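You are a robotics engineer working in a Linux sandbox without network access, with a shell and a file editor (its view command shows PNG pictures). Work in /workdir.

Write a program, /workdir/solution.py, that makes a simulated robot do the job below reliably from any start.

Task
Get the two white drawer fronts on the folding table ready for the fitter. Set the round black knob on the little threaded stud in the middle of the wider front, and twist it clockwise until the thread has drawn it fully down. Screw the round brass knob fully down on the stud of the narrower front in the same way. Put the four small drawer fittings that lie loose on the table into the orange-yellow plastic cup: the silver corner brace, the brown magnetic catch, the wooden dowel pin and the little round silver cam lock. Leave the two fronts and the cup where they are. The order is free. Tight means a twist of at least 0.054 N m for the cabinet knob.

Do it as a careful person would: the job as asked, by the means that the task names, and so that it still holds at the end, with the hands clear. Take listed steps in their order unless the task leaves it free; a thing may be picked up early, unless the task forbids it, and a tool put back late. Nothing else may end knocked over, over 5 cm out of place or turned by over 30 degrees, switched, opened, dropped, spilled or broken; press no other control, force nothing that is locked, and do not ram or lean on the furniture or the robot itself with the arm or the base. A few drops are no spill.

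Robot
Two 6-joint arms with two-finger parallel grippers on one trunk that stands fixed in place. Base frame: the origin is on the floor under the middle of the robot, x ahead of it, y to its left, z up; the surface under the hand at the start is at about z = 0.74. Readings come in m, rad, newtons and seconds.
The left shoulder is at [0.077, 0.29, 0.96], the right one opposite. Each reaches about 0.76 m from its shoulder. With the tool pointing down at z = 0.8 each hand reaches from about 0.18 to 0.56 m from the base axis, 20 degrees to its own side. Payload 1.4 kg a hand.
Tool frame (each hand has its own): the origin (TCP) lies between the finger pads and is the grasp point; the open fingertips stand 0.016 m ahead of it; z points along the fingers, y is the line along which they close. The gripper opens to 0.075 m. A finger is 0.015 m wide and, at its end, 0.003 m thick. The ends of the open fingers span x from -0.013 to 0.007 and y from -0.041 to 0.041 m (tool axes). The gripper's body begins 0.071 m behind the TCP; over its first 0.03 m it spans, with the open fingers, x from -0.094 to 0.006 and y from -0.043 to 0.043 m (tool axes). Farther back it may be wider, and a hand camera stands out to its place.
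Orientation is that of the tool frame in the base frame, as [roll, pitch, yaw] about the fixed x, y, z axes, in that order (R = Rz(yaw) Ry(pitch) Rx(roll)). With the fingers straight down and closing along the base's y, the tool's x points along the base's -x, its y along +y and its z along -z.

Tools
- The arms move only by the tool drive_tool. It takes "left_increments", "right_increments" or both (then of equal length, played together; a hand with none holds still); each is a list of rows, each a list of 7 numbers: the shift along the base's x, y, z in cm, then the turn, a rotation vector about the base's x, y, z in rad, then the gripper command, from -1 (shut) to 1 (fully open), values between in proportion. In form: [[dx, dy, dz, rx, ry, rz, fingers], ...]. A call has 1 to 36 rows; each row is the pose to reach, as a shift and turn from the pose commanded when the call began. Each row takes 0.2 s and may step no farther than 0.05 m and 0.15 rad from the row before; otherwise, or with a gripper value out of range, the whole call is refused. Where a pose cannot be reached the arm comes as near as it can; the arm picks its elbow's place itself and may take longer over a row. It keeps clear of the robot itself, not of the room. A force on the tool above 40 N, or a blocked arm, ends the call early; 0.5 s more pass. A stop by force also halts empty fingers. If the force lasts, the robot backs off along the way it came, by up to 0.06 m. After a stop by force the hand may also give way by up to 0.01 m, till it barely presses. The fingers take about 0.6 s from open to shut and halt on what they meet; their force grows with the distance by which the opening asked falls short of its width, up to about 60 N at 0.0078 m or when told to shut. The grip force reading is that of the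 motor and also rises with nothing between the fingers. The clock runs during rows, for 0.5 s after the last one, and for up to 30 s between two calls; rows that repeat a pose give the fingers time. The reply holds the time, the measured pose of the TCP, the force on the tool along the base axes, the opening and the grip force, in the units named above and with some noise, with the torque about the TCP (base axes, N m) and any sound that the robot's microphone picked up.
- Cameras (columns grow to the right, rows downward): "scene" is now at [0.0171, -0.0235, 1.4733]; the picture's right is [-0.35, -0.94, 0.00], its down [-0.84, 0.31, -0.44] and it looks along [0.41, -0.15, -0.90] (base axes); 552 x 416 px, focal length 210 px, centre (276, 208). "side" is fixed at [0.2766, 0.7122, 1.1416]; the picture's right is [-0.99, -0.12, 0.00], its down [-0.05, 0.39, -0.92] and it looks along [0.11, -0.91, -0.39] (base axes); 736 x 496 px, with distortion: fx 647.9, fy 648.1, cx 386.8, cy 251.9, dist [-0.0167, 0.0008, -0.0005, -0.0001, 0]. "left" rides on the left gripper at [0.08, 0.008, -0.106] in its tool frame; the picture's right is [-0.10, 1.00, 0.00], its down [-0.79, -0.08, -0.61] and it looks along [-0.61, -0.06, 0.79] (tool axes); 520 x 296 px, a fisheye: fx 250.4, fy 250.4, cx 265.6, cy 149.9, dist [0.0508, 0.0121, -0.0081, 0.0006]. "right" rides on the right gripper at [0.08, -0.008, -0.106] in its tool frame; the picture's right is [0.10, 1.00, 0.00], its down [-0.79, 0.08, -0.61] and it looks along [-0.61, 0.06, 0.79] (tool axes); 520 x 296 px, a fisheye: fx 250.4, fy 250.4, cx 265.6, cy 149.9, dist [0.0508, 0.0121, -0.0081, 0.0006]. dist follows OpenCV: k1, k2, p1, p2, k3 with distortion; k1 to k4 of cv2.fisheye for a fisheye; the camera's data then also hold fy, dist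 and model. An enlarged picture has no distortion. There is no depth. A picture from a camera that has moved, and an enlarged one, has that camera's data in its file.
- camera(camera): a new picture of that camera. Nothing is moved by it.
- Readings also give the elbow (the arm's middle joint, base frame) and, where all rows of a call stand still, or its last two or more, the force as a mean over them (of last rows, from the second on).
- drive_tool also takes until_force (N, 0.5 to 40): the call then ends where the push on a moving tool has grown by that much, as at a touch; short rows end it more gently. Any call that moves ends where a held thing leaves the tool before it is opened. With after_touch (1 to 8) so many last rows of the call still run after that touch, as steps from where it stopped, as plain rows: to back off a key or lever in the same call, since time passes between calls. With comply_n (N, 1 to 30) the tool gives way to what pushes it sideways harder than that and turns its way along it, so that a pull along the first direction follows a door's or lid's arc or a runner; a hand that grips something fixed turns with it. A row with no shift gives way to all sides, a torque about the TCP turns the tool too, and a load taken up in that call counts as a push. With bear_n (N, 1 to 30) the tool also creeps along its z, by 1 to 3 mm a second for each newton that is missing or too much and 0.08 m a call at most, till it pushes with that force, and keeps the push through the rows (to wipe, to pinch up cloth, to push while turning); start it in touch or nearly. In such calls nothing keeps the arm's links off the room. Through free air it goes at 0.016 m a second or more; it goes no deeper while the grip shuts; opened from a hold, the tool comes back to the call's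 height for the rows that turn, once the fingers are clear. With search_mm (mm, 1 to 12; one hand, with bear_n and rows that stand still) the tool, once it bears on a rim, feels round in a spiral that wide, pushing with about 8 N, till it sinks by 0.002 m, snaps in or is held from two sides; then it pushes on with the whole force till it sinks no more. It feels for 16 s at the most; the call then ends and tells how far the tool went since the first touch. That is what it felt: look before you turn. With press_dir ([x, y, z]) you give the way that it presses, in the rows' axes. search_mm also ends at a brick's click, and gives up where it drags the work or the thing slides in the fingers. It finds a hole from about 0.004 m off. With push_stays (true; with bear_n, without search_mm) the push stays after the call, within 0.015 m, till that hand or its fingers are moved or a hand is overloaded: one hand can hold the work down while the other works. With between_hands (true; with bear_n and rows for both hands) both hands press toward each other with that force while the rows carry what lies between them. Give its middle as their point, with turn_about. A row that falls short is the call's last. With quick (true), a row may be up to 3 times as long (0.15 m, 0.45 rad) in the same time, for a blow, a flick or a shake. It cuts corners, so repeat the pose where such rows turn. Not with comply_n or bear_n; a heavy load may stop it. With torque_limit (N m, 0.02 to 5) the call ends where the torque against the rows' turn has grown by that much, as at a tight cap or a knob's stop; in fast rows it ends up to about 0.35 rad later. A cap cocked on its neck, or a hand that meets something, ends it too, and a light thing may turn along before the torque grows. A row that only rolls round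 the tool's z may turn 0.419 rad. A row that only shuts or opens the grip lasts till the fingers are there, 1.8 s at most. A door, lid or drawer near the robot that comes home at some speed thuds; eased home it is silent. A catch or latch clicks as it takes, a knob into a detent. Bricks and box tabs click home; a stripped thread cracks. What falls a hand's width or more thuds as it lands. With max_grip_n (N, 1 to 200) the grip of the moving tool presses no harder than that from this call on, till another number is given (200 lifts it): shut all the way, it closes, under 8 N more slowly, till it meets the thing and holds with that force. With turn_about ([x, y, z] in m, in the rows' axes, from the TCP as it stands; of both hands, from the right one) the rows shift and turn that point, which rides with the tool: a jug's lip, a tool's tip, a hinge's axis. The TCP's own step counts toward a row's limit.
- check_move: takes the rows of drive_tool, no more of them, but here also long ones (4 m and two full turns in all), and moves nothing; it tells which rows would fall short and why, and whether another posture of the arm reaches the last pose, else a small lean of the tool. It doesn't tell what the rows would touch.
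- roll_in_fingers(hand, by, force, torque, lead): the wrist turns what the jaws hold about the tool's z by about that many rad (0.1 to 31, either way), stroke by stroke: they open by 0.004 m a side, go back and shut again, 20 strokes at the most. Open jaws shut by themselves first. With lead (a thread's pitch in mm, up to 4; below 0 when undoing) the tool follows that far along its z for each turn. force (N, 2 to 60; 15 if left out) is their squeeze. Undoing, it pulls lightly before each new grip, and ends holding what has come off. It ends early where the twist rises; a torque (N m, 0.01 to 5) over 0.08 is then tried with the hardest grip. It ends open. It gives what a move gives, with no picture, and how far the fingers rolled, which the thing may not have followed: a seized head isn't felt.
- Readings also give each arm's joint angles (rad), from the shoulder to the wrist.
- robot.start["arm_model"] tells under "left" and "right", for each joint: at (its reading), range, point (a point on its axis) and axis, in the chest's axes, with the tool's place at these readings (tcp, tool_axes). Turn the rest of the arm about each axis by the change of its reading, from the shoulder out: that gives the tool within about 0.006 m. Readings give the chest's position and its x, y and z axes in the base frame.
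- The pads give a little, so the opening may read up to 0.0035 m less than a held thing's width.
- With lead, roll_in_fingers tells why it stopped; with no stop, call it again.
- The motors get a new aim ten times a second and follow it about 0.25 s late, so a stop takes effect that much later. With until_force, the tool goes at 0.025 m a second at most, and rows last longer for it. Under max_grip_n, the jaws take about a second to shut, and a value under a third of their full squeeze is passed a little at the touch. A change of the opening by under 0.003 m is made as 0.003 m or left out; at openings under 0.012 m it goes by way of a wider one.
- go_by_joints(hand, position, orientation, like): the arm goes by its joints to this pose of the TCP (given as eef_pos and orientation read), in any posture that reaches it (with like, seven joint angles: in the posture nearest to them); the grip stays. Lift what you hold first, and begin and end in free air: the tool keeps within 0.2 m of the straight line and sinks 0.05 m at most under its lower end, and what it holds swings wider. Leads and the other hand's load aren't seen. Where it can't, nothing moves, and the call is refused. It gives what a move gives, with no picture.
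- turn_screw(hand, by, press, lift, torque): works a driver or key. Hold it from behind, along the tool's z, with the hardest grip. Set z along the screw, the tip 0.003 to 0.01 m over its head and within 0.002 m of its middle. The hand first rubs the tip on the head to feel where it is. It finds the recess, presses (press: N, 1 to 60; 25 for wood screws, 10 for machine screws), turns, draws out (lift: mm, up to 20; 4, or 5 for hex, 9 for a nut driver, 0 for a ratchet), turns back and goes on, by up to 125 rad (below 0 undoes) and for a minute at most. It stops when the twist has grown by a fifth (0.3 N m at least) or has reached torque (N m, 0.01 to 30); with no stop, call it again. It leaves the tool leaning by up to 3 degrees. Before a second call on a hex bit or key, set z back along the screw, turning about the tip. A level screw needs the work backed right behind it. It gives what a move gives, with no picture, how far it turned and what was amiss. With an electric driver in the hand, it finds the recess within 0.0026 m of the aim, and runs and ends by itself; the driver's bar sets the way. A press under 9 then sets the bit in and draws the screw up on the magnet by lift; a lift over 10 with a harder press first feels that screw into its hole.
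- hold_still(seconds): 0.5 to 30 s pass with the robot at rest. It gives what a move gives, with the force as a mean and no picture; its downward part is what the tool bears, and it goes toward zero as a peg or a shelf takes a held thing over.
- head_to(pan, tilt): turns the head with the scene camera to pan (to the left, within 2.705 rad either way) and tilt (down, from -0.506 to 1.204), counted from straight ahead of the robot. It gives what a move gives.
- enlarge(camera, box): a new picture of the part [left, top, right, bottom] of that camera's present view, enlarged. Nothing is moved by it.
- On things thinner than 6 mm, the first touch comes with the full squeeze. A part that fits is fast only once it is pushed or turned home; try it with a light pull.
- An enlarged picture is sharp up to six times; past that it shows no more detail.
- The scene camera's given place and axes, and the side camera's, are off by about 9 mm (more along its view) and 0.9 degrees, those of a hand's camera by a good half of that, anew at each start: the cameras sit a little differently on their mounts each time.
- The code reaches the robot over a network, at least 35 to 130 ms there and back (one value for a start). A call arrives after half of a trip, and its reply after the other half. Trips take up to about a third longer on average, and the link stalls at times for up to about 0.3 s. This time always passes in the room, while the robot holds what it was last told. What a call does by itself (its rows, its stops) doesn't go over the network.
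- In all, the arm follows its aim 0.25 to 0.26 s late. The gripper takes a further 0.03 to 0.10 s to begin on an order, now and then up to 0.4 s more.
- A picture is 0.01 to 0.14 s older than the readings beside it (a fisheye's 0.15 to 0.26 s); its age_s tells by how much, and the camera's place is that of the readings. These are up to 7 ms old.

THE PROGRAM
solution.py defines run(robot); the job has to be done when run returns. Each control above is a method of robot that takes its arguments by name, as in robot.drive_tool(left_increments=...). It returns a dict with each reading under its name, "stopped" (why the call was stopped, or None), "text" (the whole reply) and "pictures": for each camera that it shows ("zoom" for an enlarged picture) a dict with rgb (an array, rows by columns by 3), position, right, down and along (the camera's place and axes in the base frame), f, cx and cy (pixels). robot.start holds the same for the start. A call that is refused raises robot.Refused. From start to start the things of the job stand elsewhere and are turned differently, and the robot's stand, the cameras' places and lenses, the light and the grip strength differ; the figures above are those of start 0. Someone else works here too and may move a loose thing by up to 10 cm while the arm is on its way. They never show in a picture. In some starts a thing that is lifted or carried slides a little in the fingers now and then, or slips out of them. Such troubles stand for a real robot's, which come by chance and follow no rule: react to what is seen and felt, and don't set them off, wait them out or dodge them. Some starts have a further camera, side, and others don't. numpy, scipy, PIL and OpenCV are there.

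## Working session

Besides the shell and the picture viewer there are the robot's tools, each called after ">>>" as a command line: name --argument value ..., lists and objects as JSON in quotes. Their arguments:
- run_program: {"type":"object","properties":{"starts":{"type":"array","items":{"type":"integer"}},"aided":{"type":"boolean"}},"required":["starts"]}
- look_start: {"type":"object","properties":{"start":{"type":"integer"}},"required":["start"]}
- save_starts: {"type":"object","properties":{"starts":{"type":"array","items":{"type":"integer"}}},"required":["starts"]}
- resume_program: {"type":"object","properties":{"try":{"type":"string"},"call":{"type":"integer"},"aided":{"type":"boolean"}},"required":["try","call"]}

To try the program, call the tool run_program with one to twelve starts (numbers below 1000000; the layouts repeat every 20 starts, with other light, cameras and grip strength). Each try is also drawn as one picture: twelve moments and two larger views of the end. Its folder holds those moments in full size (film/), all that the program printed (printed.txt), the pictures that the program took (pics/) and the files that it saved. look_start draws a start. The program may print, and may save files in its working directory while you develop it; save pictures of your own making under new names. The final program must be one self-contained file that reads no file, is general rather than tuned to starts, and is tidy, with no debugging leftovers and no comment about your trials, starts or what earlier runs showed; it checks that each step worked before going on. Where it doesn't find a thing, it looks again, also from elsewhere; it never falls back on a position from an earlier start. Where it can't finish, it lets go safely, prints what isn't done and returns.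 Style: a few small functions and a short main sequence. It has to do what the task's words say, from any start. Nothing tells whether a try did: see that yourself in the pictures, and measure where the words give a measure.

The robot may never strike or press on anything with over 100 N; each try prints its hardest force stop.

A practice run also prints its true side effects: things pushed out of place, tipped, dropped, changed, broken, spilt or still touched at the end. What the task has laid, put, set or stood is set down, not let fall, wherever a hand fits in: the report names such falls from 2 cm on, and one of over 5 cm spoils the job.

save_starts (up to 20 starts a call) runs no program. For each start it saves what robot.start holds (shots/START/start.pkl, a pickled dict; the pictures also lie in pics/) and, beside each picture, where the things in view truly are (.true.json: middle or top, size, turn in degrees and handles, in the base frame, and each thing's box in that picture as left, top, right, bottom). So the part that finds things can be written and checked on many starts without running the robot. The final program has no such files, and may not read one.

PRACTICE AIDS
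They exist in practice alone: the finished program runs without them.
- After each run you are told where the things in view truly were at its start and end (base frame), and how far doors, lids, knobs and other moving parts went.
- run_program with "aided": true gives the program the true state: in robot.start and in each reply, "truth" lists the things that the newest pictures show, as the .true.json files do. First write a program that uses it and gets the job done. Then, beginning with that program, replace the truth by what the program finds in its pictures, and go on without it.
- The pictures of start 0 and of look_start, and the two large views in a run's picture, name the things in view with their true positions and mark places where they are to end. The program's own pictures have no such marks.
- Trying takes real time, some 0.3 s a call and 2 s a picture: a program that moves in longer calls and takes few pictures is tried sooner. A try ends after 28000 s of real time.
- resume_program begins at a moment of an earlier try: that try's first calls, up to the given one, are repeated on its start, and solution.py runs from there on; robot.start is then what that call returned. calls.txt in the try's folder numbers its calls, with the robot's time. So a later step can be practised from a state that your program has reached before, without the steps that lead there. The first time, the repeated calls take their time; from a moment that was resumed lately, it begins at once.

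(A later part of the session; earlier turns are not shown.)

```bash
cd /workdir && sed -n 420,900p solution.py
```

```text
    def look(self, box=WIDE_BOX):
        """A picture from the hand camera, with its true pose and the hand masked out."""
        self.come_to_rest()
        view = View(self.robot.enlarge(camera=self.side, box=box)["pictures"]["zoom"])
        tcp, axes = self.pose()
        view.nudge(self.errors_at(view.place, camera=True) @ self.errors + np.append(axes @ self.mount, [0, 0, 0]))
        half = self.read("width") / 2
        finger = np.array([[x, half + y, z] for xs, ys, z in (((0.009, -0.014), (-0.002, 0.006), 0.018),
                                                              ((0.012, -0.1), (-0.004, 0.033), -0.06))
                           for x in xs for y in ys])
        body = np.array([[x, y, z] for x in (0.015, -0.1) for y in (-0.08, 0.08) for z in (-0.06, -0.12)])
        for solid in (finger, finger * [1, -1, 1], body):
            cv2.fillConvexPoly(view.free, cv2.convexHull(view.pixels(tcp + solid @ axes.T).astype(np.int32)), 0)
        return view

    def learn_mount(self):
        """Find the camera's place on the hand from the open fingertips, seen against a front."""
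        view = self.look(TIPS_BOX)
        tcp, axes = self.pose()
        tips = tcp + (TIP + np.outer([-1, 1], [0, self.read("width") / 2 + 0.0014, 0])) @ axes.T
        seen = fingertip_pixels(view, view.pixels(tips))
        fit = least_squares(lambda shift: (view.pixels(tips - shift) - seen).ravel(), np.zeros(3), x_scale=0.001)
        if norm(fit.x) > 0.028 or abs(fit.fun).max() > 5:
            raise Trouble("the fingertips are not where they should be")
        self.mount = self.mount + axes.T @ fit.x

    def learn_errors(self, front, front_play=(0.001, 0.004), reach=36, most_surprise=100):
        """Look at a front and update the errors by it (a Kalman step). Gives the front as seen."""
        view = self.look()
        twist, noise, (front,) = fit_fronts(view, [front], (0.03, 0.08), front_play, reach)
        effect = self.errors_at(view.place, camera=True)
        play = 0.003 ** 2 * effect[:, :7] @ effect[:, :7].T + np.diag(np.repeat([0.0004, 0.002], 3) ** 2)
        weights = np.linalg.inv(effect @ self.doubt @ effect.T + noise + play)
        if twist @ weights @ twist > most_surprise:
            raise Trouble("the front is not where it was")
        gain = self.doubt @ effect.T @ weights
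        self.errors = self.errors + gain @ twist
        self.doubt = self.doubt - gain @ effect @ self.doubt
        rest = twist - effect @ gain @ twist
        return Thing(front.name, view.place + (front.place - view.place - rest[:3]) @ turn(rest[3:]),
                     front.yaw - rest[5])

    def bearing(self, point):
        return np.arctan2(point[1] - self.foot[1], point[0] - self.foot[0])

    def facing(self, point, swing=0.0, lean=0.0):
        """Tool axes at a point: the fingers lean away from the shoulder and are swung about themselves."""
        return turn(self.bearing(point) * UP) @ turn([0, -lean, 0]) @ turn(swing * UP) @ DOWN

    def above(self, tcp, axes):
        """The place over a pose, or as near as the arm gets, where the hand is clear of all on the table."""
        places = [at_height(tcp + share * (self.foot - tcp), CRUISE) for share in (0, 0.03, 0.06, 0.1)]
        return next((place for place in places if self.reaches(place, axes)), places[-1])

    def overlook(self, point, z=TABLE + 0.17):
        """Go to where the hand camera overlooks the table round a point."""
        towards = at_height(point - self.foot, 0)
        distance = norm(towards)
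        tcp = at_height(self.foot + unit(towards) * np.clip(0.86 * distance, 0.25, 0.5), z)
        self.travel(tcp, self.facing(point, 0, np.clip(1.7 * (distance - 0.3), 0, 0.6)))

    def rise(self):
        tcp, axes = self.pose()
        if tcp[2] < CRUISE - 0.01:
            self.move(self.above(tcp, axes), axes)

    def park(self):
        """Go up and aside, out of the head camera's view of the table."""
        rest = at_height(self.foot + [0.19, 0.17 * np.sign(self.foot[1]), 0], TABLE + 0.23)
        if norm(self.pose()[0] - rest) > 0.03:
            try:
                self.rise()
            except Trouble:
                self.bear(-0.06)
            self.travel(rest, DOWN)


# ---------------------------------------------------------------- finding things by their outlines

def block(xs, ys, zs):
    return np.array(list(product(xs, ys, zs))) / 1000


def lathe(*profile):
    """Points of a round body from (radius, height) pairs in mm."""
    angles = np.linspace(0, 2 * np.pi, 32, endpoint=False)
    return np.array([(r * np.cos(a), r * np.sin(a), z) for r, z in profile for a in angles]) / 1000


# The convex pieces of each thing as it stands.
SHAPES = {"catch": [block((-22, 22), (-6.5, 6.5), (0, 13))],
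          "dowel": [lathe((4.7, -20), (4.7, 20))[:, ::-1] + 0.005 * UP],
          "brace": [block((-20, 20), (-8, 8), (0, 3)), block((-20, -17), (-8, 8), (0, 24))],
          "cam lock": [lathe((7.5, 0), (7.5, 12)), lathe((7.5, 0)), lathe((7.5, 12)),
                       block((-5, 5), (-0.9, 0.9), (12.1,))],
          "black knob": [lathe((8, 0), (6, 5)), lathe((5.7, 5), (5.7, 14)),
                         lathe((5.7, 14), (11.7, 16.5), (15.5, 18.8), (15.5, 25), (11.7, 27.5))],
          "cup": [lathe((38, 0), (54, 61)), lathe((54, 61))],
          "stud": [lathe((1.9, 0), (1.9, 7.3))]}
SHAPES["brass knob"] = SHAPES["black knob"]
SHAPES.update({name: [block((-0.5, 0.5), (-0.5, 0.5), (1,)) * SIZES[name] * 1000] for name in FRONT_OF.values()})
YAW_STEPS = {"wide front": 6, "narrow front": 6, "catch": 12, "dowel": 12, "brace": 12, "cam lock": 60}
FALLEN = {"brace": (90, -90), "cam lock": (90,), **dict.fromkeys(FRONT_OF, (68, 102, 180))}    # tilts after a fall
SURE_SCORES = {"dowel": 0.78, "cam lock": 0.5, "catch": 0.62, "brace": 0.62}   # above what clutter gets
# Ranges of brightness, red over green and green over blue, as logarithms against the surroundings.
TINTS = {"catch": ((-2.0, 0.7), (0.08, 0.6), (-0.05, 0.3)), "dowel": ((-1.2, 1.3), (0.0, 0.3), (0.12, 0.6)),
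         "brace": ((-1.7, 2.0), (-0.25, 0.08), (-0.35, 0.1)), "cam lock": ((-1.7, 1.5), (-0.25, 0.08), (-0.35, 0.1)),
         "black knob": ((-3.5, -0.2), (-0.3, 0.15), (-0.4, 0.15)), "brass knob": ((-2.5, 1.5), (0.0, 0.6), (0.3, 3.0)),
         "cup": ((-2.5, 1.0), (0.2, 1.2), (0.5, 3.0)), "stud": ((-2.0, 0.5), (-0.3, 0.3), (-0.3, 0.3))}
TINTS.update({name: ((0.1, 3.0), (-0.2, 0.2), (-0.25, 0.25)) for name in FRONT_OF.values()})


def frame(thing):
    """Origin and axes of a thing's shape."""
    axes = turn(thing.yaw * UP) @ turn([thing.tilt, 0, 0])
    lowest = (np.vstack(SHAPES[thing.name]) @ axes[2]).min() if thing.tilt else 0
    return thing.place - at_height(axes[:, 2] * SIZES[thing.name][2] / 2, lowest), axes


def postures(name):
    return np.radians([0, *FALLEN.get(name, ())])


def yaw_step(thing):
    return np.radians(15 if thing.tilt % np.pi else YAW_STEPS.get(thing.name, 0))


def close_up(view, point, half, scale):
    """The view turned to face a point, with so many pixels to each side and `scale` m to a pixel."""
    near = copy.copy(view)
    sight = unit(point - view.place)
    right = unit(np.cross(view.axes[:, 1], sight))
    near.axes = np.column_stack([right, np.cross(sight, right), sight])
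    near.f, near.centre = norm(point - view.place) / scale, np.array([half, half], float)
    lenses = [np.array([[v.f, 0, v.centre[0]], [0, v.f, v.centre[1]], [0, 0, 1]]) for v in (near, view)]
    warp, size = lenses[0] @ near.axes.T @ view.axes @ np.linalg.inv(lenses[1]), (2 * half + 1,) * 2
    near.rgb = cv2.warpPerspective(view.rgb, warp, size, flags=cv2.INTER_CUBIC, borderMode=cv2.BORDER_REPLICATE)
    near.free = cv2.warpPerspective(view.free, warp, size, flags=cv2.INTER_NEAREST)
    return near


def log_colours(view, blur):
    return cv2.GaussianBlur(np.log(np.maximum(view.rgb, 0) + 10), (0, 0), blur)


def edge_field(view):
    """Cosine and sine of twice the direction across each edge; short where there is no sharp edge."""
    logs = log_colours(view, 0.8)
    slopes = cv2.Sobel(logs, cv2.CV_32F, 1, 0) + 1j * cv2.Sobel(logs, cv2.CV_32F, 0, 1)
    power = (abs(slopes) ** 2).mean(2)
    field = (slopes ** 2).mean(2) / (power + 6 * np.median(power[view.free > 0]) + 0.012) * view.free
    return np.dstack([field.real, field.imag]).astype(np.float32)


def tints(logs):
    return np.dstack([logs.mean(2), logs[..., 0] - logs[..., 1], logs[..., 1] - logs[..., 2]])


def tint_fits(near, view, name, blur):
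    """Where a close-up has a thing's colour, measured against the usual colour of the whole view."""
    usual = np.median(tints(np.log(view.rgb[::16, ::16] + 10))[view.free[::16, ::16] > 0], 0)
    low, high = np.array(TINTS[name]).T + usual
    seen = tints(log_colours(near, blur))
    fits = ((seen > low) & (seen < high)).all(2) & (near.free > 0)
    return ndimage.maximum_filter(fits, int(blur * 25)) if name == "cup" else fits


def outline(view, pieces, silhouette=False):
    """Pixels a step apart on the visible outlines of convex pieces, their outward normals and their pieces."""
    hulls = [cv2.convexHull(view.pixels(piece).astype(np.float32))[:, 0].astype(float) for piece in pieces]
    sides = [np.roll(hull, -1, 0) - hull for hull in hulls]
    outward = [unit(side[:, ::-1] * [1, -1]) for side in sides]
    rows = []
    for number, side in enumerate(sides):
        ends = np.cumsum(norm(side))
        steps = np.arange(0, ends[-1] - 1e-6)
        k = np.searchsorted(ends, steps)
        pixels = hulls[number][k] + unit(side[k]) * (steps - ends[k] + norm(side[k]))[:, None]
        shown = np.ones(len(k), bool)
        for other in set(range(0 if silhouette else number, len(pieces))) - {number}:
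            shown &= (((pixels[:, None] - hulls[other]) * outward[other]).sum(2) > 0.7).any(1)
        rows.append(np.column_stack([pixels, outward[number][k], np.full(len(k), number)])[shown])
    rows = np.vstack(rows)
    return rows[:, :2], rows[:, 2:4], rows[:, 4].astype(int)


def stencil(view, thing, half, middle, stretch):
    """The edge field that a thing should give; with a stretch, edges that run on past its ends count against it."""
    origin, axes = frame(thing)
    shape = SHAPES[thing.name]
    pieces = sorted(shape, key=lambda piece: piece.mean(0) @ axes.T @ (view.place - origin))
    layers = [(1, pieces), (1, shape[:1]), (-1, [shape[0] * [stretch, 1, 1]])]
    pattern = np.zeros((2 * half + 1, 2 * half + 1), complex)
    for sign, layer in layers[:3 if stretch > 1 else 1]:
        pixels, normals, _ = outline(view, [piece @ axes.T + origin for piece in layer])
        columns, rows = np.clip(np.rint(pixels - middle).astype(int) + half, 0, 2 * half).T
        np.add.at(pattern, (rows, columns), sign * (normals @ [1, 1j]) ** 2)
        if layer is pieces:
            length = len(pixels) * (1.1 if stretch > 1 else 1)
    return np.dstack([pattern.real, pattern.imag]).astype(np.float32) / length


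def match(view, thing, reach, yaws, stretch=1.0):
    """The best (score, thing) within reach of a thing's place, over these yaws."""
    middle = thing.place + thing.size * UP * 0.6
    scale = max(norm(middle - view.place) / view.f * 0.75, norm(thing.size) / 100)
    span, half = int(reach / scale) + 1, int(norm(thing.size) * 0.62 * stretch / scale) + 3
    near, best = close_up(view, middle, half + span, scale), (0.0, thing)
    if near.free.mean() < 0.1:
        return best
    shifts = near.on_level(np.indices((2 * span + 1,) * 2).T + half, middle[2]) - middle
    allowed = tint_fits(near, view, thing.name, 0.002 / scale)[half:-half, half:-half] & (norm(shifts) < 1.5 * reach)
    if not allowed.any():
        return best
    field = edge_field(near)
    for yaw in yaws:
        trial = replace(thing, yaw=yaw)
        pattern = stencil(near, trial, half, near.centre, stretch)
        _, score, _, at = cv2.minMaxLoc(cv2.matchTemplate(field, pattern, cv2.TM_CCORR) * allowed)
        if score > best[0]:
            best = score, replace(trial, place=thing.place + shifts[at[::-1]])
    return best


def best_view(views, place):
    return min(views, key=lambda view: abs(view.pixels(place) / view.rgb.shape[1::-1] - 0.5).max())


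def refine(views, thing, reach, swing, stretch=1.0):
    """The best (score, thing) close to a thing's place and yaw."""
    for share in (1, 0.3):
        yaws = thing.yaw + share * swing * np.linspace(-1, 1, 7 if swing else 1)
        score, thing = match(best_view(views, thing.place), thing, share * reach, yaws, stretch)
    return score, thing


def candidates(views, name, spots, reach, count=1, tilt=0.0):
    """(score, thing) for the best matches around these spots, best first."""
    things = [Thing(name, spot, 0.0, tilt) for spot in spots]
    step, (length, breadth, _) = yaw_step(things[0]), things[0].size
    yaws = np.arange(0, np.pi * (2 if name == "brace" or tilt else 1), step / 2) if step else [0]
    found = sorted((match(best_view(views, thing.place), thing, reach, yaws) for thing in things),
                   key=lambda pair: -pair[0])
    stretch = 1.6 if length > 2.4 * breadth else 1.0
    found = [refine(views, thing, reach / 6, step, stretch) for score, thing in found[:count + 2] if score > 0.2]
    return sorted(found, key=lambda pair: -pair[0])[:count]


def grid(middle, step, counts):
    offsets = product(*(np.arange(count) - (count - 1) / 2 for count in counts), [0])
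    return middle + step * np.array(list(offsets))


def spot(view, thing, reach=0.025, least=0.3):
    """The thing as a hand camera sees it, near where it is expected."""
    score, seen = refine([view], thing, reach, yaw_step(thing))
    if score < least:
        raise Trouble(f"the {thing.name} is not where it was")
    return seen


def mute_fronts(view, fronts):
    """Play down the fronts' edges in a view, as their corners would pass for a fitting."""
    pixels = np.indices(view.free.shape[::-1]).T
    for front in fronts:
        upper, lower = (front.outside(view.on_level(pixels, z)) for z in (FACE, TABLE))
        view.free[(abs(upper) < 0.003) | (abs(lower) < 0.003) & (upper > 0)] *= 0.3
    return view


def resting(view, thing, fronts):
    """The thing as it is seen: on a front's face if it shows over one, else on the table."""
    raised, low = (at_height(view.on_level(view.pixels(thing.middle), z + thing.size[2] / 2), z) for z in (FACE, TABLE))
    return replace(thing, place=raised if any(front.outside(raised) < -0.006 for front in fronts) else low)


def in_cup(view, thing, cup):
    """Whether a thing shows within the cup's outline, so that it is in the cup or hidden by it."""
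    hull = cv2.convexHull(view.pixels(SHAPES["cup"][0] + cup.place).astype(np.float32))
    return cv2.pointPolygonTest(hull, view.pixels(thing.middle).tolist(), False) > 0


def blue_edges(view, pixels, normals, reach):
    """How far along their normals from these pixels the blue rises most, where that was seen and where it could be."""
    offsets = np.arange(-reach - 3, reach + 3.1, 0.5)
    lines = pixels[:, None] + offsets[:, None] * normals[:, None]
    blue = sample(view.rgb[..., 2], lines)
    free = ndimage.minimum_filter1d(sample(view.free, lines), 9, axis=1) > 0.99
    rise = ndimage.gaussian_filter1d(np.sqrt(np.maximum(blue, 0) + 10), 2, axis=1, order=1) * free
    shifts, heights = peak_offsets(rise[:, 5:-5], offsets[5:-5])
    in_sight = free[:, len(offsets) // 2]
    return shifts, (heights > 0.04) & in_sight, in_sight


def fit_round(view, thing, axes, play):
    """Place and axes of a knob or the cup, fitted to its outline within a play (three shifts, two tilts).

    Both show less blue than what lies behind them."""
    shape = SHAPES[thing.name][:1] if thing.name == "cup" else SHAPES[thing.name]
    pivot = thing.size * UP * 0.8
    middle, play = thing.place + axes @ pivot, np.array(play)
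    near = close_up(view, middle, 110, thing.size[0] / 140)

    def posed(change):
        turned = axes @ turn([*(change * play)[3:], 0])
        return middle + axes @ (change * play)[:3] - turned @ pivot, turned

    def pieces(change):
        place, turned = posed(change)
        return [piece @ turned.T + place for piece in shape]

    def misfit(change):
        extents = np.array([(near.pixels(piece) @ normals.T).max(0) for piece in pieces(change)])
        gaps = extents[owners, np.arange(len(owners))] - (pixels * normals).sum(1) - shifts
        return np.append(gaps[seen] / 2, change)

    change = np.zeros(5)
    for reach in (14, 8, 5, 3):
        pixels, normals, owners = outline(near, pieces(change), silhouette=True)
        shifts, seen, in_sight = blue_edges(near, pixels, normals, reach)
        fit = least_squares(misfit, change, loss="cauchy", f_scale=reach / 6, xtol=1e-4)
        change = fit.x
    share = (abs(fit.fun[:-5]) < 1).sum() / max(in_sight.sum(), 100)
    if share < 0.5:
        raise Trouble(f"the {thing.name} does not look as it should")
    return posed(change)


def head_views(robot, pan):
    """The two fronts as the head camera sees them, sharp views of the table round them, and its middle."""
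    def enlarged(sight, angle):
        size = np.array(whole.rgb.shape[1::-1])
        half = size * min(angle * whole.f / size[0], 0.5)
        pixel = np.clip(whole.centre + sight * whole.f, half, size - half)
        box = [int(v) for v in (*(pixel - half), *(pixel + half))]
        return View(robot.enlarge(camera="scene", box=box)["pictures"]["zoom"])

    robot.head_to(pan=pan, tilt=1.05)
    whole = View(robot.start["pictures"]["scene"])
    view = enlarged(np.zeros(2), 0.66)
    middle = view.on_level(view.centre, TABLE)
    fronts = [candidates([view], name, grid(middle, 0.16, (3, 5)), 0.09, 4) for name in FRONT_OF.values()]
    pairs = [(first * second, wide, narrow) for (first, wide), (second, narrow) in product(*fronts)
             if min(first, second) > 0.45 and wide.distance(narrow.place) > 0.05]
    if not pairs:
        raise Trouble("the fronts are not in sight")
    twist, _, fronts = fit_fronts(view, max(pairs, key=lambda pair: pair[0])[1:], (0.007, 0.012), (0.02, 0.05), 14)
    middle = (fronts[0].place + fronts[1].place) / 2 + [0.04, 0, 0]
    sight = (view.pixels(middle) - view.centre) / view.f
    tiles = [enlarged(sight + offset, 0.3) for offset in product((-0.245, 0.245), (-0.17, 0.17))]
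    for tile in tiles:
        tile.nudge(twist)
        mute_fronts(tile, fronts)
    return fronts, tiles, middle


# ---------------------------------------------------------------- choosing poses

STAND = Thing("stand", TABLE * UP)         # the plate that carries the arms; they keep room for an open hand from it


@dataclass
class Grasp:
    """A pose of an arm's TCP at a thing, the thing's width between the fingers and their opening round it."""
    arm: Arm
    thing: Thing
    tcp: np.ndarray
    axes: np.ndarray
    width: float
    opening: float
    slanted: bool = False                  # the hand comes along its fingers, as from under the cup's rim

    def above(self, height):
        """Where the TCP is at this height on its way to the pose; the last bit is always straight down."""
        slope = at_height(self.axes[:, 2] / self.axes[2, 2], 0) * self.slanted
        return self.tcp + height * UP + max(height - STRAIGHT_DOWN, 0) * slope

    def adjust_to(self, seen):
        """Go along with the thing to where it is seen."""
        turning = turn((seen.yaw - self.thing.yaw) * UP * (not seen.round))
        self.tcp = seen.place + turning @ (self.tcp - self.thing.place)
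        self.thing, self.axes = seen, turning @ self.axes

    def held(self):
        """Points of the thing (tool frame)."""
        origin, axes = frame(self.thing)
        return (np.vstack(SHAPES[self.thing.name]) @ axes.T + origin - self.tcp) @ self.axes

    def landings(self):
        """(cost, lean, tilt) for the leans of the hand in which the knob in it stands or lies at rest."""
        upright = frame(self.thing)[1][:, 2] @ self.axes
        standing = np.arctan2(-upright[0], -upright[2])
        for tilt in np.sign(standing) * postures(self.thing.name):
            lean = np.clip(standing - tilt, *LEANS)
            if abs(standing - tilt - lean) < 0.2:
                yield 1.5 * abs(tilt) + 4 * abs(standing - tilt - lean), lean, tilt


@lru_cache
def hand_points(opening):
    """Points on the fingers, the gripper's body, the wrist and, as the last twelve, the camera (tool frame)."""
    back, share, outer, side = np.array(list(product(np.linspace(0, 0.087, 13), np.linspace(0, 1, 6),
                                                     (0, 1), (-1, 1)))).T
    width = np.interp(back, [0, 0.05, 0.07, 0.087], [0.015, 0.05, 0.072, 0.1])
    thickness = np.interp(back, [0, 0.028, 0.065], [0.003, 0.008, 0.0235])
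    fingers = np.column_stack([0.007 - share * width, side * (opening / 2 + outer * thickness), 0.016 - back])
    body = list(product(np.linspace(-0.094, 0.006, 6), np.linspace(-0.045, 0.045, 7), (-0.073, -0.1)))
    wrist = list(product((-0.09, 0), (-0.04, 0.04), (-0.14, -0.18, -0.22)))
    camera = np.array(list(product((-0.016, 0.016), (-0.024, 0, 0.024), (-0.03, 0)))) @ turn([0, -0.66, 0]).T
    return np.vstack([fingers, body, wrist, camera + CAMERA])


def clearance(points, things):
    """The least distance from points of the hand to the things, or from its camera to the table."""
    return np.min([points[..., -12:, 2].min(-1) - TABLE, *(thing.distance(points).min(-1) for thing in things)], 0)


def obstacles(thing, things):
    """All but a thing itself and what it rests on."""
    studs = [Thing("stud", at_height(things[front].place, FACE)) for front in FRONT_OF.values()]
    beneath = thing.place - 0.01 * UP
    return studs + [other for other in things.values() if other.name != thing.name and other.distance(beneath) > 0]


def underside(points):
    return at_height((points.min(0) + points.max(0)) / 2, points[:, 2].min())


def hand_room(grasp, things):
    """How near the hand comes to anything on its way down to a grasp."""
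    descent = np.array([grasp.above(height) for height in (0, 0.02, 0.04, 0.06)])
    return min(clearance(descent[:, None] + hand_points(grasp.opening) @ grasp.axes.T, things).min(),
               STAND.distance(grasp.tcp + hand_points(FULL_OPENING) @ grasp.axes.T).min() - 0.004)


def sight_room(grasp, things):
    """How near anything comes to the line from the hand camera to the TCP."""
    line = grasp.tcp + np.outer(np.linspace(0.25, 1, 12), grasp.axes @ CAMERA)
    return min(thing.distance(line).min() for thing in (STAND, *things))


def crowding(room):
    """The cost of having little room."""
    return 150 * np.maximum(0.008 - room, 0) + 600 * np.maximum(0.004 - room, 0)


def cheapest(choices, things, height, outward=0.0):
    """The best of these (cost, grasp) pairs: in reach from a height above, with room and with a free view."""
    best, least = None, np.inf
    for cost, grasp in sorted(choices, key=lambda choice: choice[0]):
        if cost >= least:
            break
        arm = grasp.arm
        tcps = np.array([grasp.tcp, grasp.above(height)]) + outward * unit(at_height(grasp.tcp - arm.foot, 0))
        if arm.span(tcps, grasp.axes).max() < LONGEST_SPAN + 0.005:
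            room = hand_room(grasp, things)
            cost += crowding(room) + 100 * max(0.015 - sight_room(grasp, things), 0)
            if cost < least and room > -0.003 and all(arm.reaches(tcp, grasp.axes) for tcp in tcps):
                best, least = grasp, cost
    if best is None:
        raise Trouble("there is no clear way to it")
    return best


def leaning(yaw, lean, roll=0.0):
    return turn(yaw * UP) @ turn([roll, 0, 0]) @ turn([0, -lean, 0]) @ DOWN


def pinches(arm, part):
    """(cost, yaw of the hand, width between the fingers, place on the part) for the ways to pinch a fitting."""
    length, width, _ = part.size
    if part.round:
        return [(abs(swing) / 5, arm.bearing(part.place) + swing, width, (0, 0, 0)) for swing in np.linspace(-2, 2, 11)]
    aside, stations = 0, (0, -0.014, 0.014) if length > 0.03 else (0,)
    if part.name == "brace":
        aside, width, stations = (0.006 * np.sin(part.tilt), 0.012, (0.006,)) if part.tilt else (0, width, (-0.012,))
    across = [(2 * abs(skew) + 0.7 * (station != stations[0]), part.yaw + flip + skew, width, (station, aside, 0))
              for flip, skew, station in product((0, np.pi), (0, -0.25, 0.25), stations)]
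    return across + [(0.6, part.yaw + quarter, length, (0, aside, 0)) for quarter in (-np.pi / 2, np.pi / 2)]
```

```bash
cd /workdir && sed -n 900,1446p solution.py
```

```text
def fitting_grasps(arm, part):
    """(cost, grasp) for the ways to take a fitting, with the fingertips on what it lies on."""
    leans = np.radians(np.arange(-30, 51, 5))
    for (cost, yaw, width, target), lean, roll in product(pinches(arm, part), leans, (0, -0.2, 0.2, -0.35, 0.35)):
        axes = leaning(yaw, lean, roll)
        ahead = 0.006 * np.sin(lean) - np.copysign(0.007, lean) * np.cos(lean)
        tcp = part.to_world(target) + turn(yaw * UP) @ [ahead, 0, 0] - axes @ TIP_CORNERS[int(lean < 0)]
        for room, slanted in product((0.026, 0.014), (False, True)):
            raised = tcp + abs(roll) * (width + room + 0.006) / 2 * UP
            yield (cost + max(lean, -2 * lean) + 2 * abs(roll) + 20 * (0.026 - room) + 0.6 * slanted,
                   Grasp(arm, part, raised, axes, width, width + room, slanted))


def upright_grasp(arm, knob, swing, opening):
    return Grasp(arm, knob, knob.place + KNOB_GRIP * UP, arm.facing(knob.place, swing), KNOB_WIDTH, opening)


def screwing_grasps(arm, knob):
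    """(cost, grasp) for the ways to take a standing knob by its head, on the tool's axis."""
    for swing, room in product(np.linspace(-1.8, 1.8, 13), (0.028, 0.014)):
        yield abs(swing) / 3 + 20 * (0.028 - room), upright_grasp(arm, knob, swing, KNOB_WIDTH + room)


def fetching_grasps(arm, knob):
    """(cost, grasp) for the ways to take a fallen or far knob by its head, so as to stand it up elsewhere."""
    origin, knob_axes = frame(knob)
    head = origin + 0.022 * knob_axes[:, 2]
    ways = product(np.arange(0, 4, 0.25), [0]) if knob.round else product((1, 3), (0, -0.3, 0.3, -0.6, 0.6))
    for (quarter, skew), lean, room in product(ways, np.linspace(*LEANS, 17)[1:], (0.026, 0.014)):
        axes = leaning(knob.yaw + quarter * np.pi / 2 + skew, lean)
        height = -(TIP_CORNERS @ axes[2]).min()
        tcp = head + axes[:, 2] * (knob.place[2] + height - head[2]) / axes[2, 2]
        grasp = Grasp(arm, knob, tcp, axes, KNOB_WIDTH, KNOB_WIDTH + room)
        cost = 6 * abs(skew) + abs(lean) / 2 + 3 * max(lean - 0.6, 0) + 20 * (0.026 - room)
        yield cost + min(grasp.landings(), default=[np.inf])[0], grasp


def plan_grasp(arms, grasps, thing, goal, things, tried):
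    """The best grasp of a thing that is to be carried to a goal; poses unlike those tried before come first."""
    choices = []
    for arm in arms:
        far = 2 * norm(thing.place - arm.foot) + 10 * max(norm((goal - arm.foot)[:2]) - 0.62, 0)
        for cost, grasp in grasps(arm, thing):
            stale = sum(max(0.5 - norm((grasp.axes - old.axes).ravel()), 0) for old in tried)
            choices.append((cost + far + stale, grasp))
    return cheapest(choices, obstacles(thing, things), HOVER, 0.008)


def plan_release(grasp, cup, fronts, filled):
    """The pose that brings a held fitting low into the cup, clear of its wall and beside the places filled."""
    arm, held, choices = grasp.arm, grasp.held(), []
    hand = np.vstack([held, hand_points(grasp.width + RELEASE_ROOM)])
    spots = np.vstack([grid(z * UP, 0.007, (9, 9)) for z in (0.008, 0.012, 0.017, 0.023, 0.029, 0.034)])
    spots = spots[norm(spots[:, :2]) < 0.03]
    heap = 0.008 + 0.003 * len(filled)
    costs = 20 * abs(spots[:, 2] - heap) + 80 * np.maximum(spots[:, 2] - 0.017, 0) + 3 * norm(spots[:, :2])
    costs += sum(10 * np.maximum(0.018 - norm((spots - other)[:, :2]), 0) for other in filled)
    for swing, lean in product(np.linspace(-0.9, 0.9, 7), np.radians(np.arange(8, 61, 4))):
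        axes = arm.facing(cup.place, swing, lean)
        tcps = cup.place + spots - underside(held @ axes.T)
        near = np.maximum(arm.span(tcps, axes), arm.span(tcps + CUP_ENTRY * UP, axes)) < LONGEST_SPAN
        if near.any():
            placed = tcps[near, None] + hand @ axes.T
            totals = costs[near] + 2 * crowding(np.minimum(abs(cup.distance(placed)).min(1), clearance(placed, fronts)))
            choices.append((totals.min() + (lean + abs(swing) / 2) / 3,
                            replace(grasp, tcp=tcps[near][totals.argmin()], axes=axes, slanted=False)))
    return cheapest(choices, [], CUP_ENTRY)


def plan_landing(grasp, front, screwer, things):
    """The pose that puts a fetched knob down on its front, near the screwing arm and upright if it can."""
    spots = front.to_world(np.array(list(product((-0.38, -0.25, 0.25, 0.38), (-0.2, 0.2), [1]))) * front.size)
    choices = []
    for spot, swing, (cost, lean, tilt) in product(spots, np.linspace(-1.8, 1.8, 9), grasp.landings()):
        yaw = grasp.arm.bearing(spot) + swing
        knob, axes = Thing(grasp.thing.name, spot, yaw + np.copysign(np.pi / 2, tilt), abs(tilt)), leaning(yaw, lean)
        cost += abs(abs(swing) - 1.35 * bool(tilt)) / 3 + 20 * max(norm((spot - screwer.foot)[:2]) - 0.42, 0)
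        choices.append((cost, replace(grasp, thing=knob, tcp=spot - underside(grasp.held() @ axes.T), axes=axes)))
    return cheapest(choices, obstacles(knob, things), HOVER)


def swing_range(arm, stud):
    """The widest range of swings, from high to low, that the upright hand can come down at and go through on a stud."""
    swings = np.linspace(1.8, -1.8, 19)
    above, on = ([arm.reaches(stud + height * UP, arm.facing(stud, swing), spare=1) for swing in swings]
                 for height in (HOVER, 0.04))
    ranges = [swings[[first, last]] for first, last in combinations(range(len(swings)), 2)
              if last - first >= 2 and above[first] and all(on[first:last + 1])]
    if not ranges:
        raise Trouble("the stud is out of reach")
    return max(ranges, key=np.ptp)


# ---------------------------------------------------------------- the steps

def calibrate(arm, fronts):
    """Learn the arm's errors from views of both fronts, and the first time the camera's mount.

    The first views differ from one time to the next, in case something has spoilt them."""
    front, other = sorted(fronts, key=lambda front: norm(front.place - arm.foot))
    middle = at_height(front.place, FACE)
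    short = middle + 0.14 * at_height(arm.foot - middle, 0)
    arm.doubt, variation = DOUBT, next(arm.variations)
    arm.grip(FULL_OPENING)
    arm.travel(short + 0.16 * UP, arm.facing(middle, 0.4 * variation, 0.25))
    arm.learn_errors(front, most_surprise=18)
    if not arm.knows_mount:
        across = front.yaw + np.pi / 2 + np.pi * np.round((arm.bearing(middle) - front.yaw) / np.pi - 0.5)
        axes = turn(across * UP) @ DOWN
        arm.move(middle - axes @ [-0.04, 0.03 * variation, 0.055], axes)
        arm.learn_mount()
        arm.doubt = DOUBT
    for height, swing, lean in ((0.11, 0.8, 0), (0.11, -0.8, 0), (0.1, 0, 0), (0.16, 0, 0.45)):
        arm.travel(short + height * UP, arm.facing(middle, swing, lean))
        arm.learn_errors(front, reach=24)
    arm.overlook(other.place)
    arm.learn_errors(other, (0.003, 0.03))
    arm.trusted, arm.knows_mount, arm.calibrated = arm.errors, True, True


def touch_down(arm, tcp, axes, deepest):
    """Sink to a pose and on till the hand is held up. Gives how far above the pose that is."""
    for depth in np.arange(0.001, deepest, 0.003):
        arm.move(tcp - depth * UP, axes, stride=0.003)
        height = arm.pose()[0][2] - tcp[2]
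        if height + depth > 0.0017:
            arm.bear(0.002 - height - depth)
            return height
    raise Trouble("the hand has touched nothing")


def holds(grasp):
    return grasp.width - 0.005 < grasp.arm.read("width") < grasp.width + 0.002


def check_held(grasp):
    if not holds(grasp):
        raise Trouble("it is not in the fingers")


def close_on(grasp):
    grasp.arm.grip(0, max_grip_n=GRIP_FORCE)
    check_held(grasp)


def let_go(arm, room):
    arm.load = None
    arm.grip(min(arm.read("width") + room, FULL_OPENING))


def pick_low(grasp):
    """Take a thing with the fingertips on what it lies on."""
    arm = grasp.arm
    arm.grip(grasp.opening)
    for height, go in ((HOVER, arm.travel), (0.03, arm.move)):
        go(grasp.above(height), grasp.axes)
        view = arm.look(LOOK_BOX)
        grasp.adjust_to(spot(view, grasp.thing))
    arm.settle(grasp.above(STRAIGHT_DOWN), grasp.axes, within=0.0015)
    height = touch_down(arm, grasp.tcp, grasp.axes, 0.016)
    if height > 0.014:
        raise Trouble("the fingertips do not get down beside it")
    sight = grasp.thing.middle - view.place
    grasp.adjust_to(replace(grasp.thing, place=grasp.thing.place + sight * height / sight[2]))
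    if norm(grasp.tcp - arm.pose()[0]) > 0.0035:
        arm.move(grasp.tcp + 0.008 * UP, grasp.axes)
        touch_down(arm, grasp.tcp, grasp.axes, 0.008)
    arm.bear(abs(grasp.axes[2, 1]) * (grasp.opening - grasp.width) / 2)    # a hand that leans aside sinks as it shuts
    close_on(grasp)


def lift(grasp):
    """Go up from a pose the way the hand came."""
    for height in (STRAIGHT_DOWN, HOVER) if grasp.slanted else ():
        grasp.arm.move(grasp.above(height), grasp.axes)
    grasp.arm.rise()


def set_down(grasp):
    """Put what the hand holds down at a pose, and let it go."""
    arm = grasp.arm
    arm.rise()
    arm.travel(grasp.above(HOVER), grasp.axes)
    arm.move(grasp.above(0.025), grasp.axes)
    touch_down(arm, grasp.tcp, grasp.axes, 0.016)
    let_go(arm, 0.016)
    arm.move(grasp.above(0.04), grasp.axes)
    arm.rise()


def lower(arm, z):
    """Sink in short steps to a height, or till the hand or its load rests on something."""
    height, stalls = arm.pose()[0][2] - z, 0
    while stalls < 5 and height > 0.002 + 0.005 * stalls:
        arm.bear(0.004)
        before, height = height, arm.pose()[0][2] - z
        stalls = stalls + 1 if before - height < 0.001 else 0


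def put_in_cup(job, name):
    cup = job.things["cup"]
    grasp = job.take(job.look_at(name), job.arms, fitting_grasps, cup)
    arm = grasp.arm
    release = plan_release(grasp, cup, job.fronts, job.filled)
    back = 0.1 * max(np.arccos(-release.axes[2, 2]) - 0.3, 0) * unit(arm.foot - release.tcp)
    arm.travel(arm.above(release.tcp + back, release.axes), release.axes)
    view = arm.look()
    check_held(grasp)
    place, _ = fit_round(view, spot(view, cup, 0.04, 0.25), np.eye(3), (0.01, 0.01, 0.006, 0, 0))
    if abs(place[2] - TABLE) > 0.016:
        raise Trouble("the cup is not where it was")
    release = plan_release(grasp, Thing("cup", place), job.fronts, job.filled)
    arm.move(release.tcp + CUP_ENTRY * UP, release.axes)
    arm.settle(release.tcp + 0.045 * UP, release.axes, within=0.002)
    lower(arm, release.tcp[2])
    put = arm.pose()[0] + underside(grasp.held() @ release.axes.T) - place
    if put[2] > 0.042:
        raise Trouble("the hand does not get into the cup")
    let_go(arm, RELEASE_ROOM)
    job.filled.append(put)
    arm.move(release.tcp + CUP_ENTRY * UP, release.axes)
    arm.rise()
    del job.things[name]


def see_knob(arm, knob, reach=0.006):
    """A standing knob just under the hand."""
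    view = arm.look(NEAR_BOX)
    foot, _ = fit_round(view, spot(view, knob, reach), np.eye(3), (0.005, 0.005, 0.004, 0.008, 0.008))
    if foot[2] < knob.place[2] - 0.011:
        raise Trouble("it does not stand on its foot")
    return Thing(knob.name, foot)


def pick_knob(grasp):
    """Take a standing knob by its head, on the tool's axis."""
    arm = grasp.arm
    arm.grip(grasp.opening)
    arm.travel(grasp.tcp + HOVER * UP, grasp.axes)
    grasp.adjust_to(spot(arm.look(LOOK_BOX), grasp.thing))
    arm.move(grasp.tcp + 0.02 * UP, grasp.axes)
    grasp.adjust_to(see_knob(arm, grasp.thing))
    arm.settle(grasp.tcp, grasp.axes)
    grasp.adjust_to(see_knob(arm, grasp.thing))
    if norm((grasp.tcp - arm.pose()[0]) * [1, 1, 0.4]) > 0.0012:
        arm.settle(grasp.tcp, grasp.axes)
    close_on(grasp)


def fetch(job, name, screwer):
    """The knob, standing handy for the screwing arm.

    One that has fallen over, is too far, or was tried in vain close by the stand is first stood on its front."""
    front = job.things[FRONT_OF[name]]
    for arms in (job.arms, *[[screwer]] * 5):
        knob = job.look_at(name)
        hemmed_in = job.failures[name] and STAND.outside(knob.place) < 0.075
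        if not knob.tilt and not hemmed_in and norm((knob.place - screwer.foot)[:2]) < 0.475:
            return knob
        grasp = job.take(knob, arms, fetching_grasps, front)
        grasp.arm.overlook(front.place)
        landing = plan_landing(grasp, grasp.arm.learn_errors(front, LOOSE), screwer, job.things)
        check_held(grasp)
        set_down(landing)
        job.things[name] = landing.thing
    raise Trouble("it does not get to stand")


def twist(arm, pivot, angle, lead=LEAD, step=0.08, **options):
    """Turn the hand about an upright axis, clockwise if the angle is above 0. Gives how far it has turned."""
    tcp, axes = arm.pose()
    angles = angle * np.append(np.linspace(0, 1, int(abs(angle) / step) + 2)[1:], 1)
    poses = [(pivot + turn(-a * UP) @ (tcp - pivot) - a * lead * UP, turn(-a * UP) @ axes) for a in angles]
    arm.follow(arm.path_through(poses, partly=True), **options)
    short = turn_vector(arm.pose()[1] @ axes.T @ turn(angle * UP))[2]
    return angle - (short if short > -1 else short + 2 * np.pi)


def held_knob(grasp, view):
    """The foot and the upright axis of the knob in the fingers."""
    check_held(grasp)
    tcp, axes = grasp.arm.pose()
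    knob = spot(view, Thing(grasp.thing.name, tcp + axes @ [0, 0, KNOB_GRIP]), 0.007)
    foot, knob_axes = fit_round(view, knob, axes @ DOWN, (0.004, 0.002, 0.004, 0.015, 0.1))
    return foot, knob_axes[:, 2]


def set_on_stud(grasp, front, swing):
    """Stand the held knob upright on its stud. Gives the stud's place."""
    arm, above = grasp.arm, at_height(front.place, FACE + HOVER)
    arm.travel(above, arm.facing(above, swing))
    stud = arm.learn_errors(front, LOOSE).place + front.size * UP
    arm.settle(stud + 0.062 * UP, arm.facing(stud, swing), within=0.001)
    view = arm.look(NEAR_BOX)
    stud = spot(view, Thing("stud", stud), 0.004, 0.2).place
    foot, upright = held_knob(grasp, view)
    for _ in range(5):
        tcp, axes = arm.pose()
        righting = turn(np.cross(upright, UP))
        tcp, axes = stud + STUD_HEIGHT * UP + righting @ (tcp - foot), righting @ axes
        arm.settle(tcp + 0.005 * UP, axes, within=0.0005)
        foot, upright = held_knob(grasp, arm.look(NEAR_BOX))
        if norm((foot - stud)[:2]) < 0.0015:
            touch_down(arm, tcp, axes, 0.008)
            check_held(grasp)
            return stud
    raise Trouble("the knob does not stay over the stud")


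def see_on_stud(arm, name, front):
    """The front, the foot of the knob on its stud and the gap between them."""
    front = arm.learn_errors(front, LOOSE)
    foot = see_knob(arm, Thing(name, at_height(front.place, FACE + STUD_HEIGHT / 2)), 0.012).place
    gap = foot[2] - front.place[2] - front.size[2]
    return Thing(front.name, at_height(foot, TABLE), front.yaw), foot, gap


def swing_back(arm, swing):
    """Let the knob go and swing the hand back round it."""
    arm.grip(KNOB_OPENING)
    tcp, axes = arm.pose()
    back = arm.facing(tcp).T @ axes
    twist(arm, tcp, np.arctan2(-back[1, 0], back[0, 0]) - swing, lead=0, step=0.12)


def tighten(arm, front, foot, room):
    """Turn in small steps till the front turns along or the fingers slip: either takes well over the twist asked.

    Gives whether the knob is tight, and how far the hand has turned."""
    before, turned, torques = arm.learn_errors(front, LOOSE).yaw, 0.0, [0.0] * 8
    for _ in range(int(room / FINE_TURN)):
        turned += twist(arm, foot, FINE_TURN)
        along = before - arm.learn_errors(front, LOOSE).yaw
        torques.append(arm.read("wrist_torque")[2])
        if along > (0.022 if torques[-1] > 0.18 else 0.04) or torques[-1] > MOST_TORQUE:
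            return True, turned
    return np.median(torques[-8:]) > SLIP_TORQUE, turned


def stroke_on(job, grasp, front, stroke):
    """Grip the knob and turn it by a stroke at most, the last bit finely. Gives whether it is tight."""
    arm, name, foot, tight = grasp.arm, grasp.thing.name, grasp.thing.place, False
    arm.settle(grasp.tcp, grasp.axes, within=0.0007)
    close_on(grasp)
    arm.bear(PRESS)
    coarse = min(stroke, job.to_turn[name] - 0.15)
    turned = twist(arm, foot, coarse, torque_limit=0.05) if coarse > 0.1 else 0
    job.to_turn[name] -= turned
    if turned < stroke - 0.1 and job.to_turn[name] < 1.5:
        tight, turned = tighten(arm, front, foot, min(stroke - turned, 1.0))
        job.to_turn[name] -= turned
    arm.bear(-PRESS)
    return tight


def run_down(job, arm, name, swings):
    """Turn the knob on its stud, stroke by stroke, till it is tight and is seen to be seated."""
    front, stroke = job.things[FRONT_OF[name]], swings[0] - swings[1] - 0.05
    for _ in range(int(18 / stroke) + 2):
        swing_back(arm, swings[0])
        front, foot, gap = see_on_stud(arm, name, front)
        if gap < job.to_turn[name] * LEAD - 0.0035:
            del job.to_turn[name]
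            raise Trouble("the thread has not taken")
        job.to_turn[name] = np.clip(job.to_turn[name], gap / LEAD - 1.8, gap / LEAD + 1.5)
        if stroke_on(job, upright_grasp(arm, Thing(name, foot), swings[0], KNOB_OPENING), front, stroke):
            arm.grip(KNOB_OPENING)
            front, _, gap = see_on_stud(arm, name, front)
            if gap < 0.003:
                return
    raise Trouble("the knob does not get tight")


def screw_on(job, name):
    front = job.things[FRONT_OF[name]]
    stud = at_height(front.place, FACE)
    arm = job.nearest_arm(stud)
    swings = swing_range(arm, stud)
    if name in job.to_turn and norm((job.things[name].place - stud)[:2]) < 0.02:
        arm.grip(KNOB_OPENING)
        for height, go in ((HOVER, arm.travel), (0.055, arm.move)):
            go(stud + height * UP, arm.facing(stud, swings[0]))
    else:
        grasp = job.take(fetch(job, name, arm), [arm], screwing_grasps, front)
        stud = set_on_stud(grasp, front, swings[0])
        arm.bear(PRESS)
        arm.load, job.things[name], job.to_turn[name] = None, Thing(name, stud), STUD_HEIGHT / LEAD
        job.to_turn[name] -= twist(arm, stud, swings[0] - swings[1] - 0.1)
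        arm.bear(-PRESS)
    run_down(job, arm, name, swings)
    arm.rise()


def withdraw(arm):
    """Put back what the hand still holds, open it and take it out of the way."""
    with suppress(Trouble, arm.robot.Refused):
        if arm.load and holds(arm.load):
            set_down(arm.load)
    arm.errors, arm.calibrated = arm.trusted, False
    with suppress(Trouble, arm.robot.Refused):
        let_go(arm, 0.016)
        arm.park()


class Job:
    """What is known of the table, and what is left to do."""

    def __init__(self, robot):
        self.robot, self.arms = robot, [Arm(robot, "left"), Arm(robot, "right")]
        self.to_do, self.failures = [*FITTINGS, *FRONT_OF], Counter()
        self.things, self.fronts, self.first_views = {}, [], []
        self.lifted, self.missed = [], []  # things as they lay when they were taken, or tried in vain
        self.tried = []                    # the grasps so far
        self.filled = []                   # where in the cup fittings were put
        self.to_turn = {}                  # for each knob on its stud, how far it should still turn

    def at_hand(self):
        """What is in sight and not done, in order; what has failed twice waits for the others."""
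        names = [name for name in (*FITTINGS, *FRONT_OF) if name in self.things and name in (*FITTINGS, *self.to_do)]
        names = [name for name in names if self.failures[name] < TRIES]
        return sorted(names, key=lambda name: self.failures[name] // 2)

    def missing(self):
        return [name for name in self.to_do if name not in self.things and self.failures[name] < TRIES]

    def ready(self, arm):
        """Get the other arm out of the way, and this one calibrated."""
        for other in self.arms:
            if other is not arm:
                other.park()
        if not arm.calibrated:
            calibrate(arm, self.fronts)
        return arm

    def nearest_arm(self, place):
        return self.ready(min(self.arms, key=lambda arm: norm(place - arm.foot)))

    def look_at(self, name):
        """A thing as last seen or, if it has been handled and so may have fallen, as a hand camera shows it now."""
        thing = self.things[name]
        if not self.failures[name] and all(other.name != name for other in self.lifted):
            return thing
        arm = self.nearest_arm(thing.place)
        arm.overlook(thing.place, CRUISE)
        view = mute_fronts(arm.look(LOOK_BOX), self.fronts)
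        if in_cup(view, thing, self.things["cup"]):
            return thing
        found = [pair for tilt in postures(name) for pair in candidates([view], name, [thing.place], 0.04, 1, tilt)]
        score, seen = max(found, key=lambda pair: pair[0], default=(0, thing))
        if score < 0.33:
            self.missed.append(thing)
            raise Trouble("it is not where it was")
        if score > 0.55:
            self.missed = [other for other in self.missed if other.name != name]
        return resting(view, seen, self.fronts)

    def take(self, thing, arms, grasps, goal):
        """Pick a thing up, with the arm and the grasp that best take it to a goal. Gives the grasp."""
        tried = [old for old in self.tried if old.thing.same_as(thing)]
        grasp = plan_grasp(arms, grasps, thing, goal.place, self.things, tried)
        if not grasp.arm.calibrated:
            self.ready(grasp.arm)
            return self.take(thing, arms, grasps, goal)
        self.ready(grasp.arm)
        self.tried.append(grasp)
        self.missed.append(thing)
        (pick_knob if grasps is screwing_grasps else pick_low)(grasp)
        self.lifted.append(self.missed.pop())
        grasp.arm.load = grasp
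        lift(grasp)
        check_held(grasp)
        return grasp

    def doubt(self, thing):
        """What tells against a match: it was tried in vain, or it was there before the real thing was moved."""
        moved = thing.tilt or any(other.name == thing.name for other in self.lifted)
        if moved and not any(map(thing.same_as, self.lifted + self.missed)):
            return max(refine(self.first_views, thing, 0.008, yaw_step(thing))[0] - 0.3, 0)
        return 0.12 * sum(map(thing.same_as, self.missed))

    def search(self, views, names, spots):
        """Add the named things that these views show to the known ones, the clearest first."""
        found = []
        for name in names:
            may_have_fallen = name in self.to_do and self.failures[name]
            for tilt in postures(name) if may_have_fallen else [0]:
                for score, thing in candidates(views, name, spots, 0.05, 8, tilt):
                    view = best_view(views, thing.place)
                    thing = resting(view, thing, self.fronts)
                    near = any(norm((thing.place - arm.foot)[:2]) < 0.72 for arm in self.arms)
                    if name == "cup" or near and not in_cup(view, thing, self.things["cup"]):
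                        found.append((score - self.doubt(thing), thing))
        for score, thing in sorted(found, key=lambda pair: -pair[0]):
            least = 0.42 - 0.035 * min(self.failures[thing.name], 2)
            least = least if thing.name in self.to_do else SURE_SCORES.get(thing.name, 0.42)
            if score > least and all(other.distance(thing.middle) > 0.004 for other in self.things.values()):
                self.things.setdefault(thing.name, thing)

    def survey(self, pan):
        """Find with the head camera what is on the table, and so also that the fittings done have left it."""
        for arm in self.arms:
            arm.park()
        self.fronts, tiles, middle = head_views(self.robot, pan)
        self.things, self.first_views = {front.name: front for front in self.fronts}, self.first_views or tiles
        spots = grid(middle, 0.09, (7, 9))
        self.search(tiles, ["cup"], spots)
        if "cup" not in self.things:
            raise Trouble("the cup is not in sight")
        self.search(tiles, [*FITTINGS, *FRONT_OF], spots)
        for name in self.to_turn:
            self.things.setdefault(name, Thing(name, at_height(self.things[FRONT_OF[name]].place, FACE)))

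    def look_closer(self):
        """Look for what is missing with the hand cameras: where it was last taken, round the cup and the fronts.

        What is not found so is to be looked at once more where it was last tried."""
        lost = {thing.name: thing for thing in self.lifted if thing.name in self.missing()}
        for thing, arm in product((*lost.values(), self.things["cup"], *self.fronts), self.arms):
            if self.missing() and abs(arm.bearing(thing.place)) < 1.1:
                self.ready(arm).overlook(thing.place)
                view = mute_fronts(arm.look(), self.fronts)
                self.search([view], self.missing(), grid(thing.place, 0.09, (5, 5)))
        self.things.update({thing.name: thing for thing in self.missed if thing.name in self.missing()})
        self.failures.update(self.missing())


def run(robot):
    job = Job(robot)
    for pan in (0, 0, 0.15, -0.15) * 4:
        name = "survey"
        try:
            job.survey(pan)
            job.look_closer()
            if not job.at_hand() and not job.missing():
                break
            for name in job.at_hand():
                (put_in_cup if name in FITTINGS else screw_on)(job, name)
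                job.to_do = [other for other in job.to_do if other != name]
        except (Trouble, ValueError, cv2.error, robot.Refused) as trouble:
            print(f"{name}: {trouble}")
            job.failures[name] += 1
            for arm in job.arms:
                withdraw(arm)
    for arm in job.arms:
        withdraw(arm)
    print(f"Not done: {', '.join(job.to_do)}." if job.to_do else "Done.")
```

```bash
cd /workdir && cat t_map.py; cat src/dev_resume.py; cat ed.py; cat runs/040_start512/printed.txt | head -60; ls runs/040_start512; cat runs/039_start512/printed.txt
```

```text
from t_near import *
import ld
def probe(W,n):
    th=W[n]; obs=obstacles(th,W)
    try: g=plan_grasp(arms,fitting_grasps,th,W['cup'].place,W,[]); return f'{min(hand_room(g,obs)*1000,9):2.0f}'
    except Trouble: pass
    try: plan_grasp(arms,fitting_grasps,th,W['cup'].place,{k:v for k,v in W.items() if k!='cup'},[]); return ' C'
    except Trouble: return ' R'
if __name__=='__main__':
  st=sys.argv[1]
  for n in sys.argv[2:]:
    W=world('start'+st); p0=W[n].place.copy(); print(n,p0)
    ys=np.arange(.1,-.101,-.015); print('      '+' '.join(f'{(p0[1]+y)*100:2.0f}' for y in ys))
    for dx in np.arange(.1,.019,-.01):
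        row=[]
        for dy in ys:
            W[n].place=p0+[dx,dy,0]
            if not .045<np.hypot(dx,dy)<.105: row.append('  '); continue
            if min(gap(o,W[n]) for o in W.values() if o is not W[n])<-0.002: row.append(' .'); continue
            row.append(probe(W,n))
        print(f'{p0[0]+dx:.3f}',' '.join(row),flush=True)


_init,_at,_run=Job.__init__,Job.at_hand,run
def _new(s,r):
    _init(s,r); s.to_do=['dowel']; s.failures['dowel']=1
Job.__init__=_new
Job.at_hand=lambda s:[n for n in _at(s) if n=='dowel']
def run(robot):
    robot.start['pictures']=robot.camera(camera='scene')['pictures']
    _run(robot)
def sub(p,a,b,n=1):
    p='/workdir/src/'+p; s=open(p).read()
    assert s.count(a)==n,(p,a,s.count(a))
    open(p,'w').write(s.replace(a,b))
def between(p,a,b,new):
    p='/workdir/src/'+p; s=open(p).read(); i=s.index(a); j=s.index(b,i) if b else len(s); open(p,'w').write(s[:i]+new+s[j:])
dowel: there is no clear way to it
dowel: there is no clear way to it
dowel: there is no clear way to it
dowel: there is no clear way to it
dowel: there is no clear way to it
Not done: dowel.
calls.txt
data.pkl
dev.txt
film
film.png
pics
printed.txt
solution.py
start.pkl
dowel: the dowel is not where it was
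dowel: there is no clear way to it
dowel: there is no clear way to it
Done.
```

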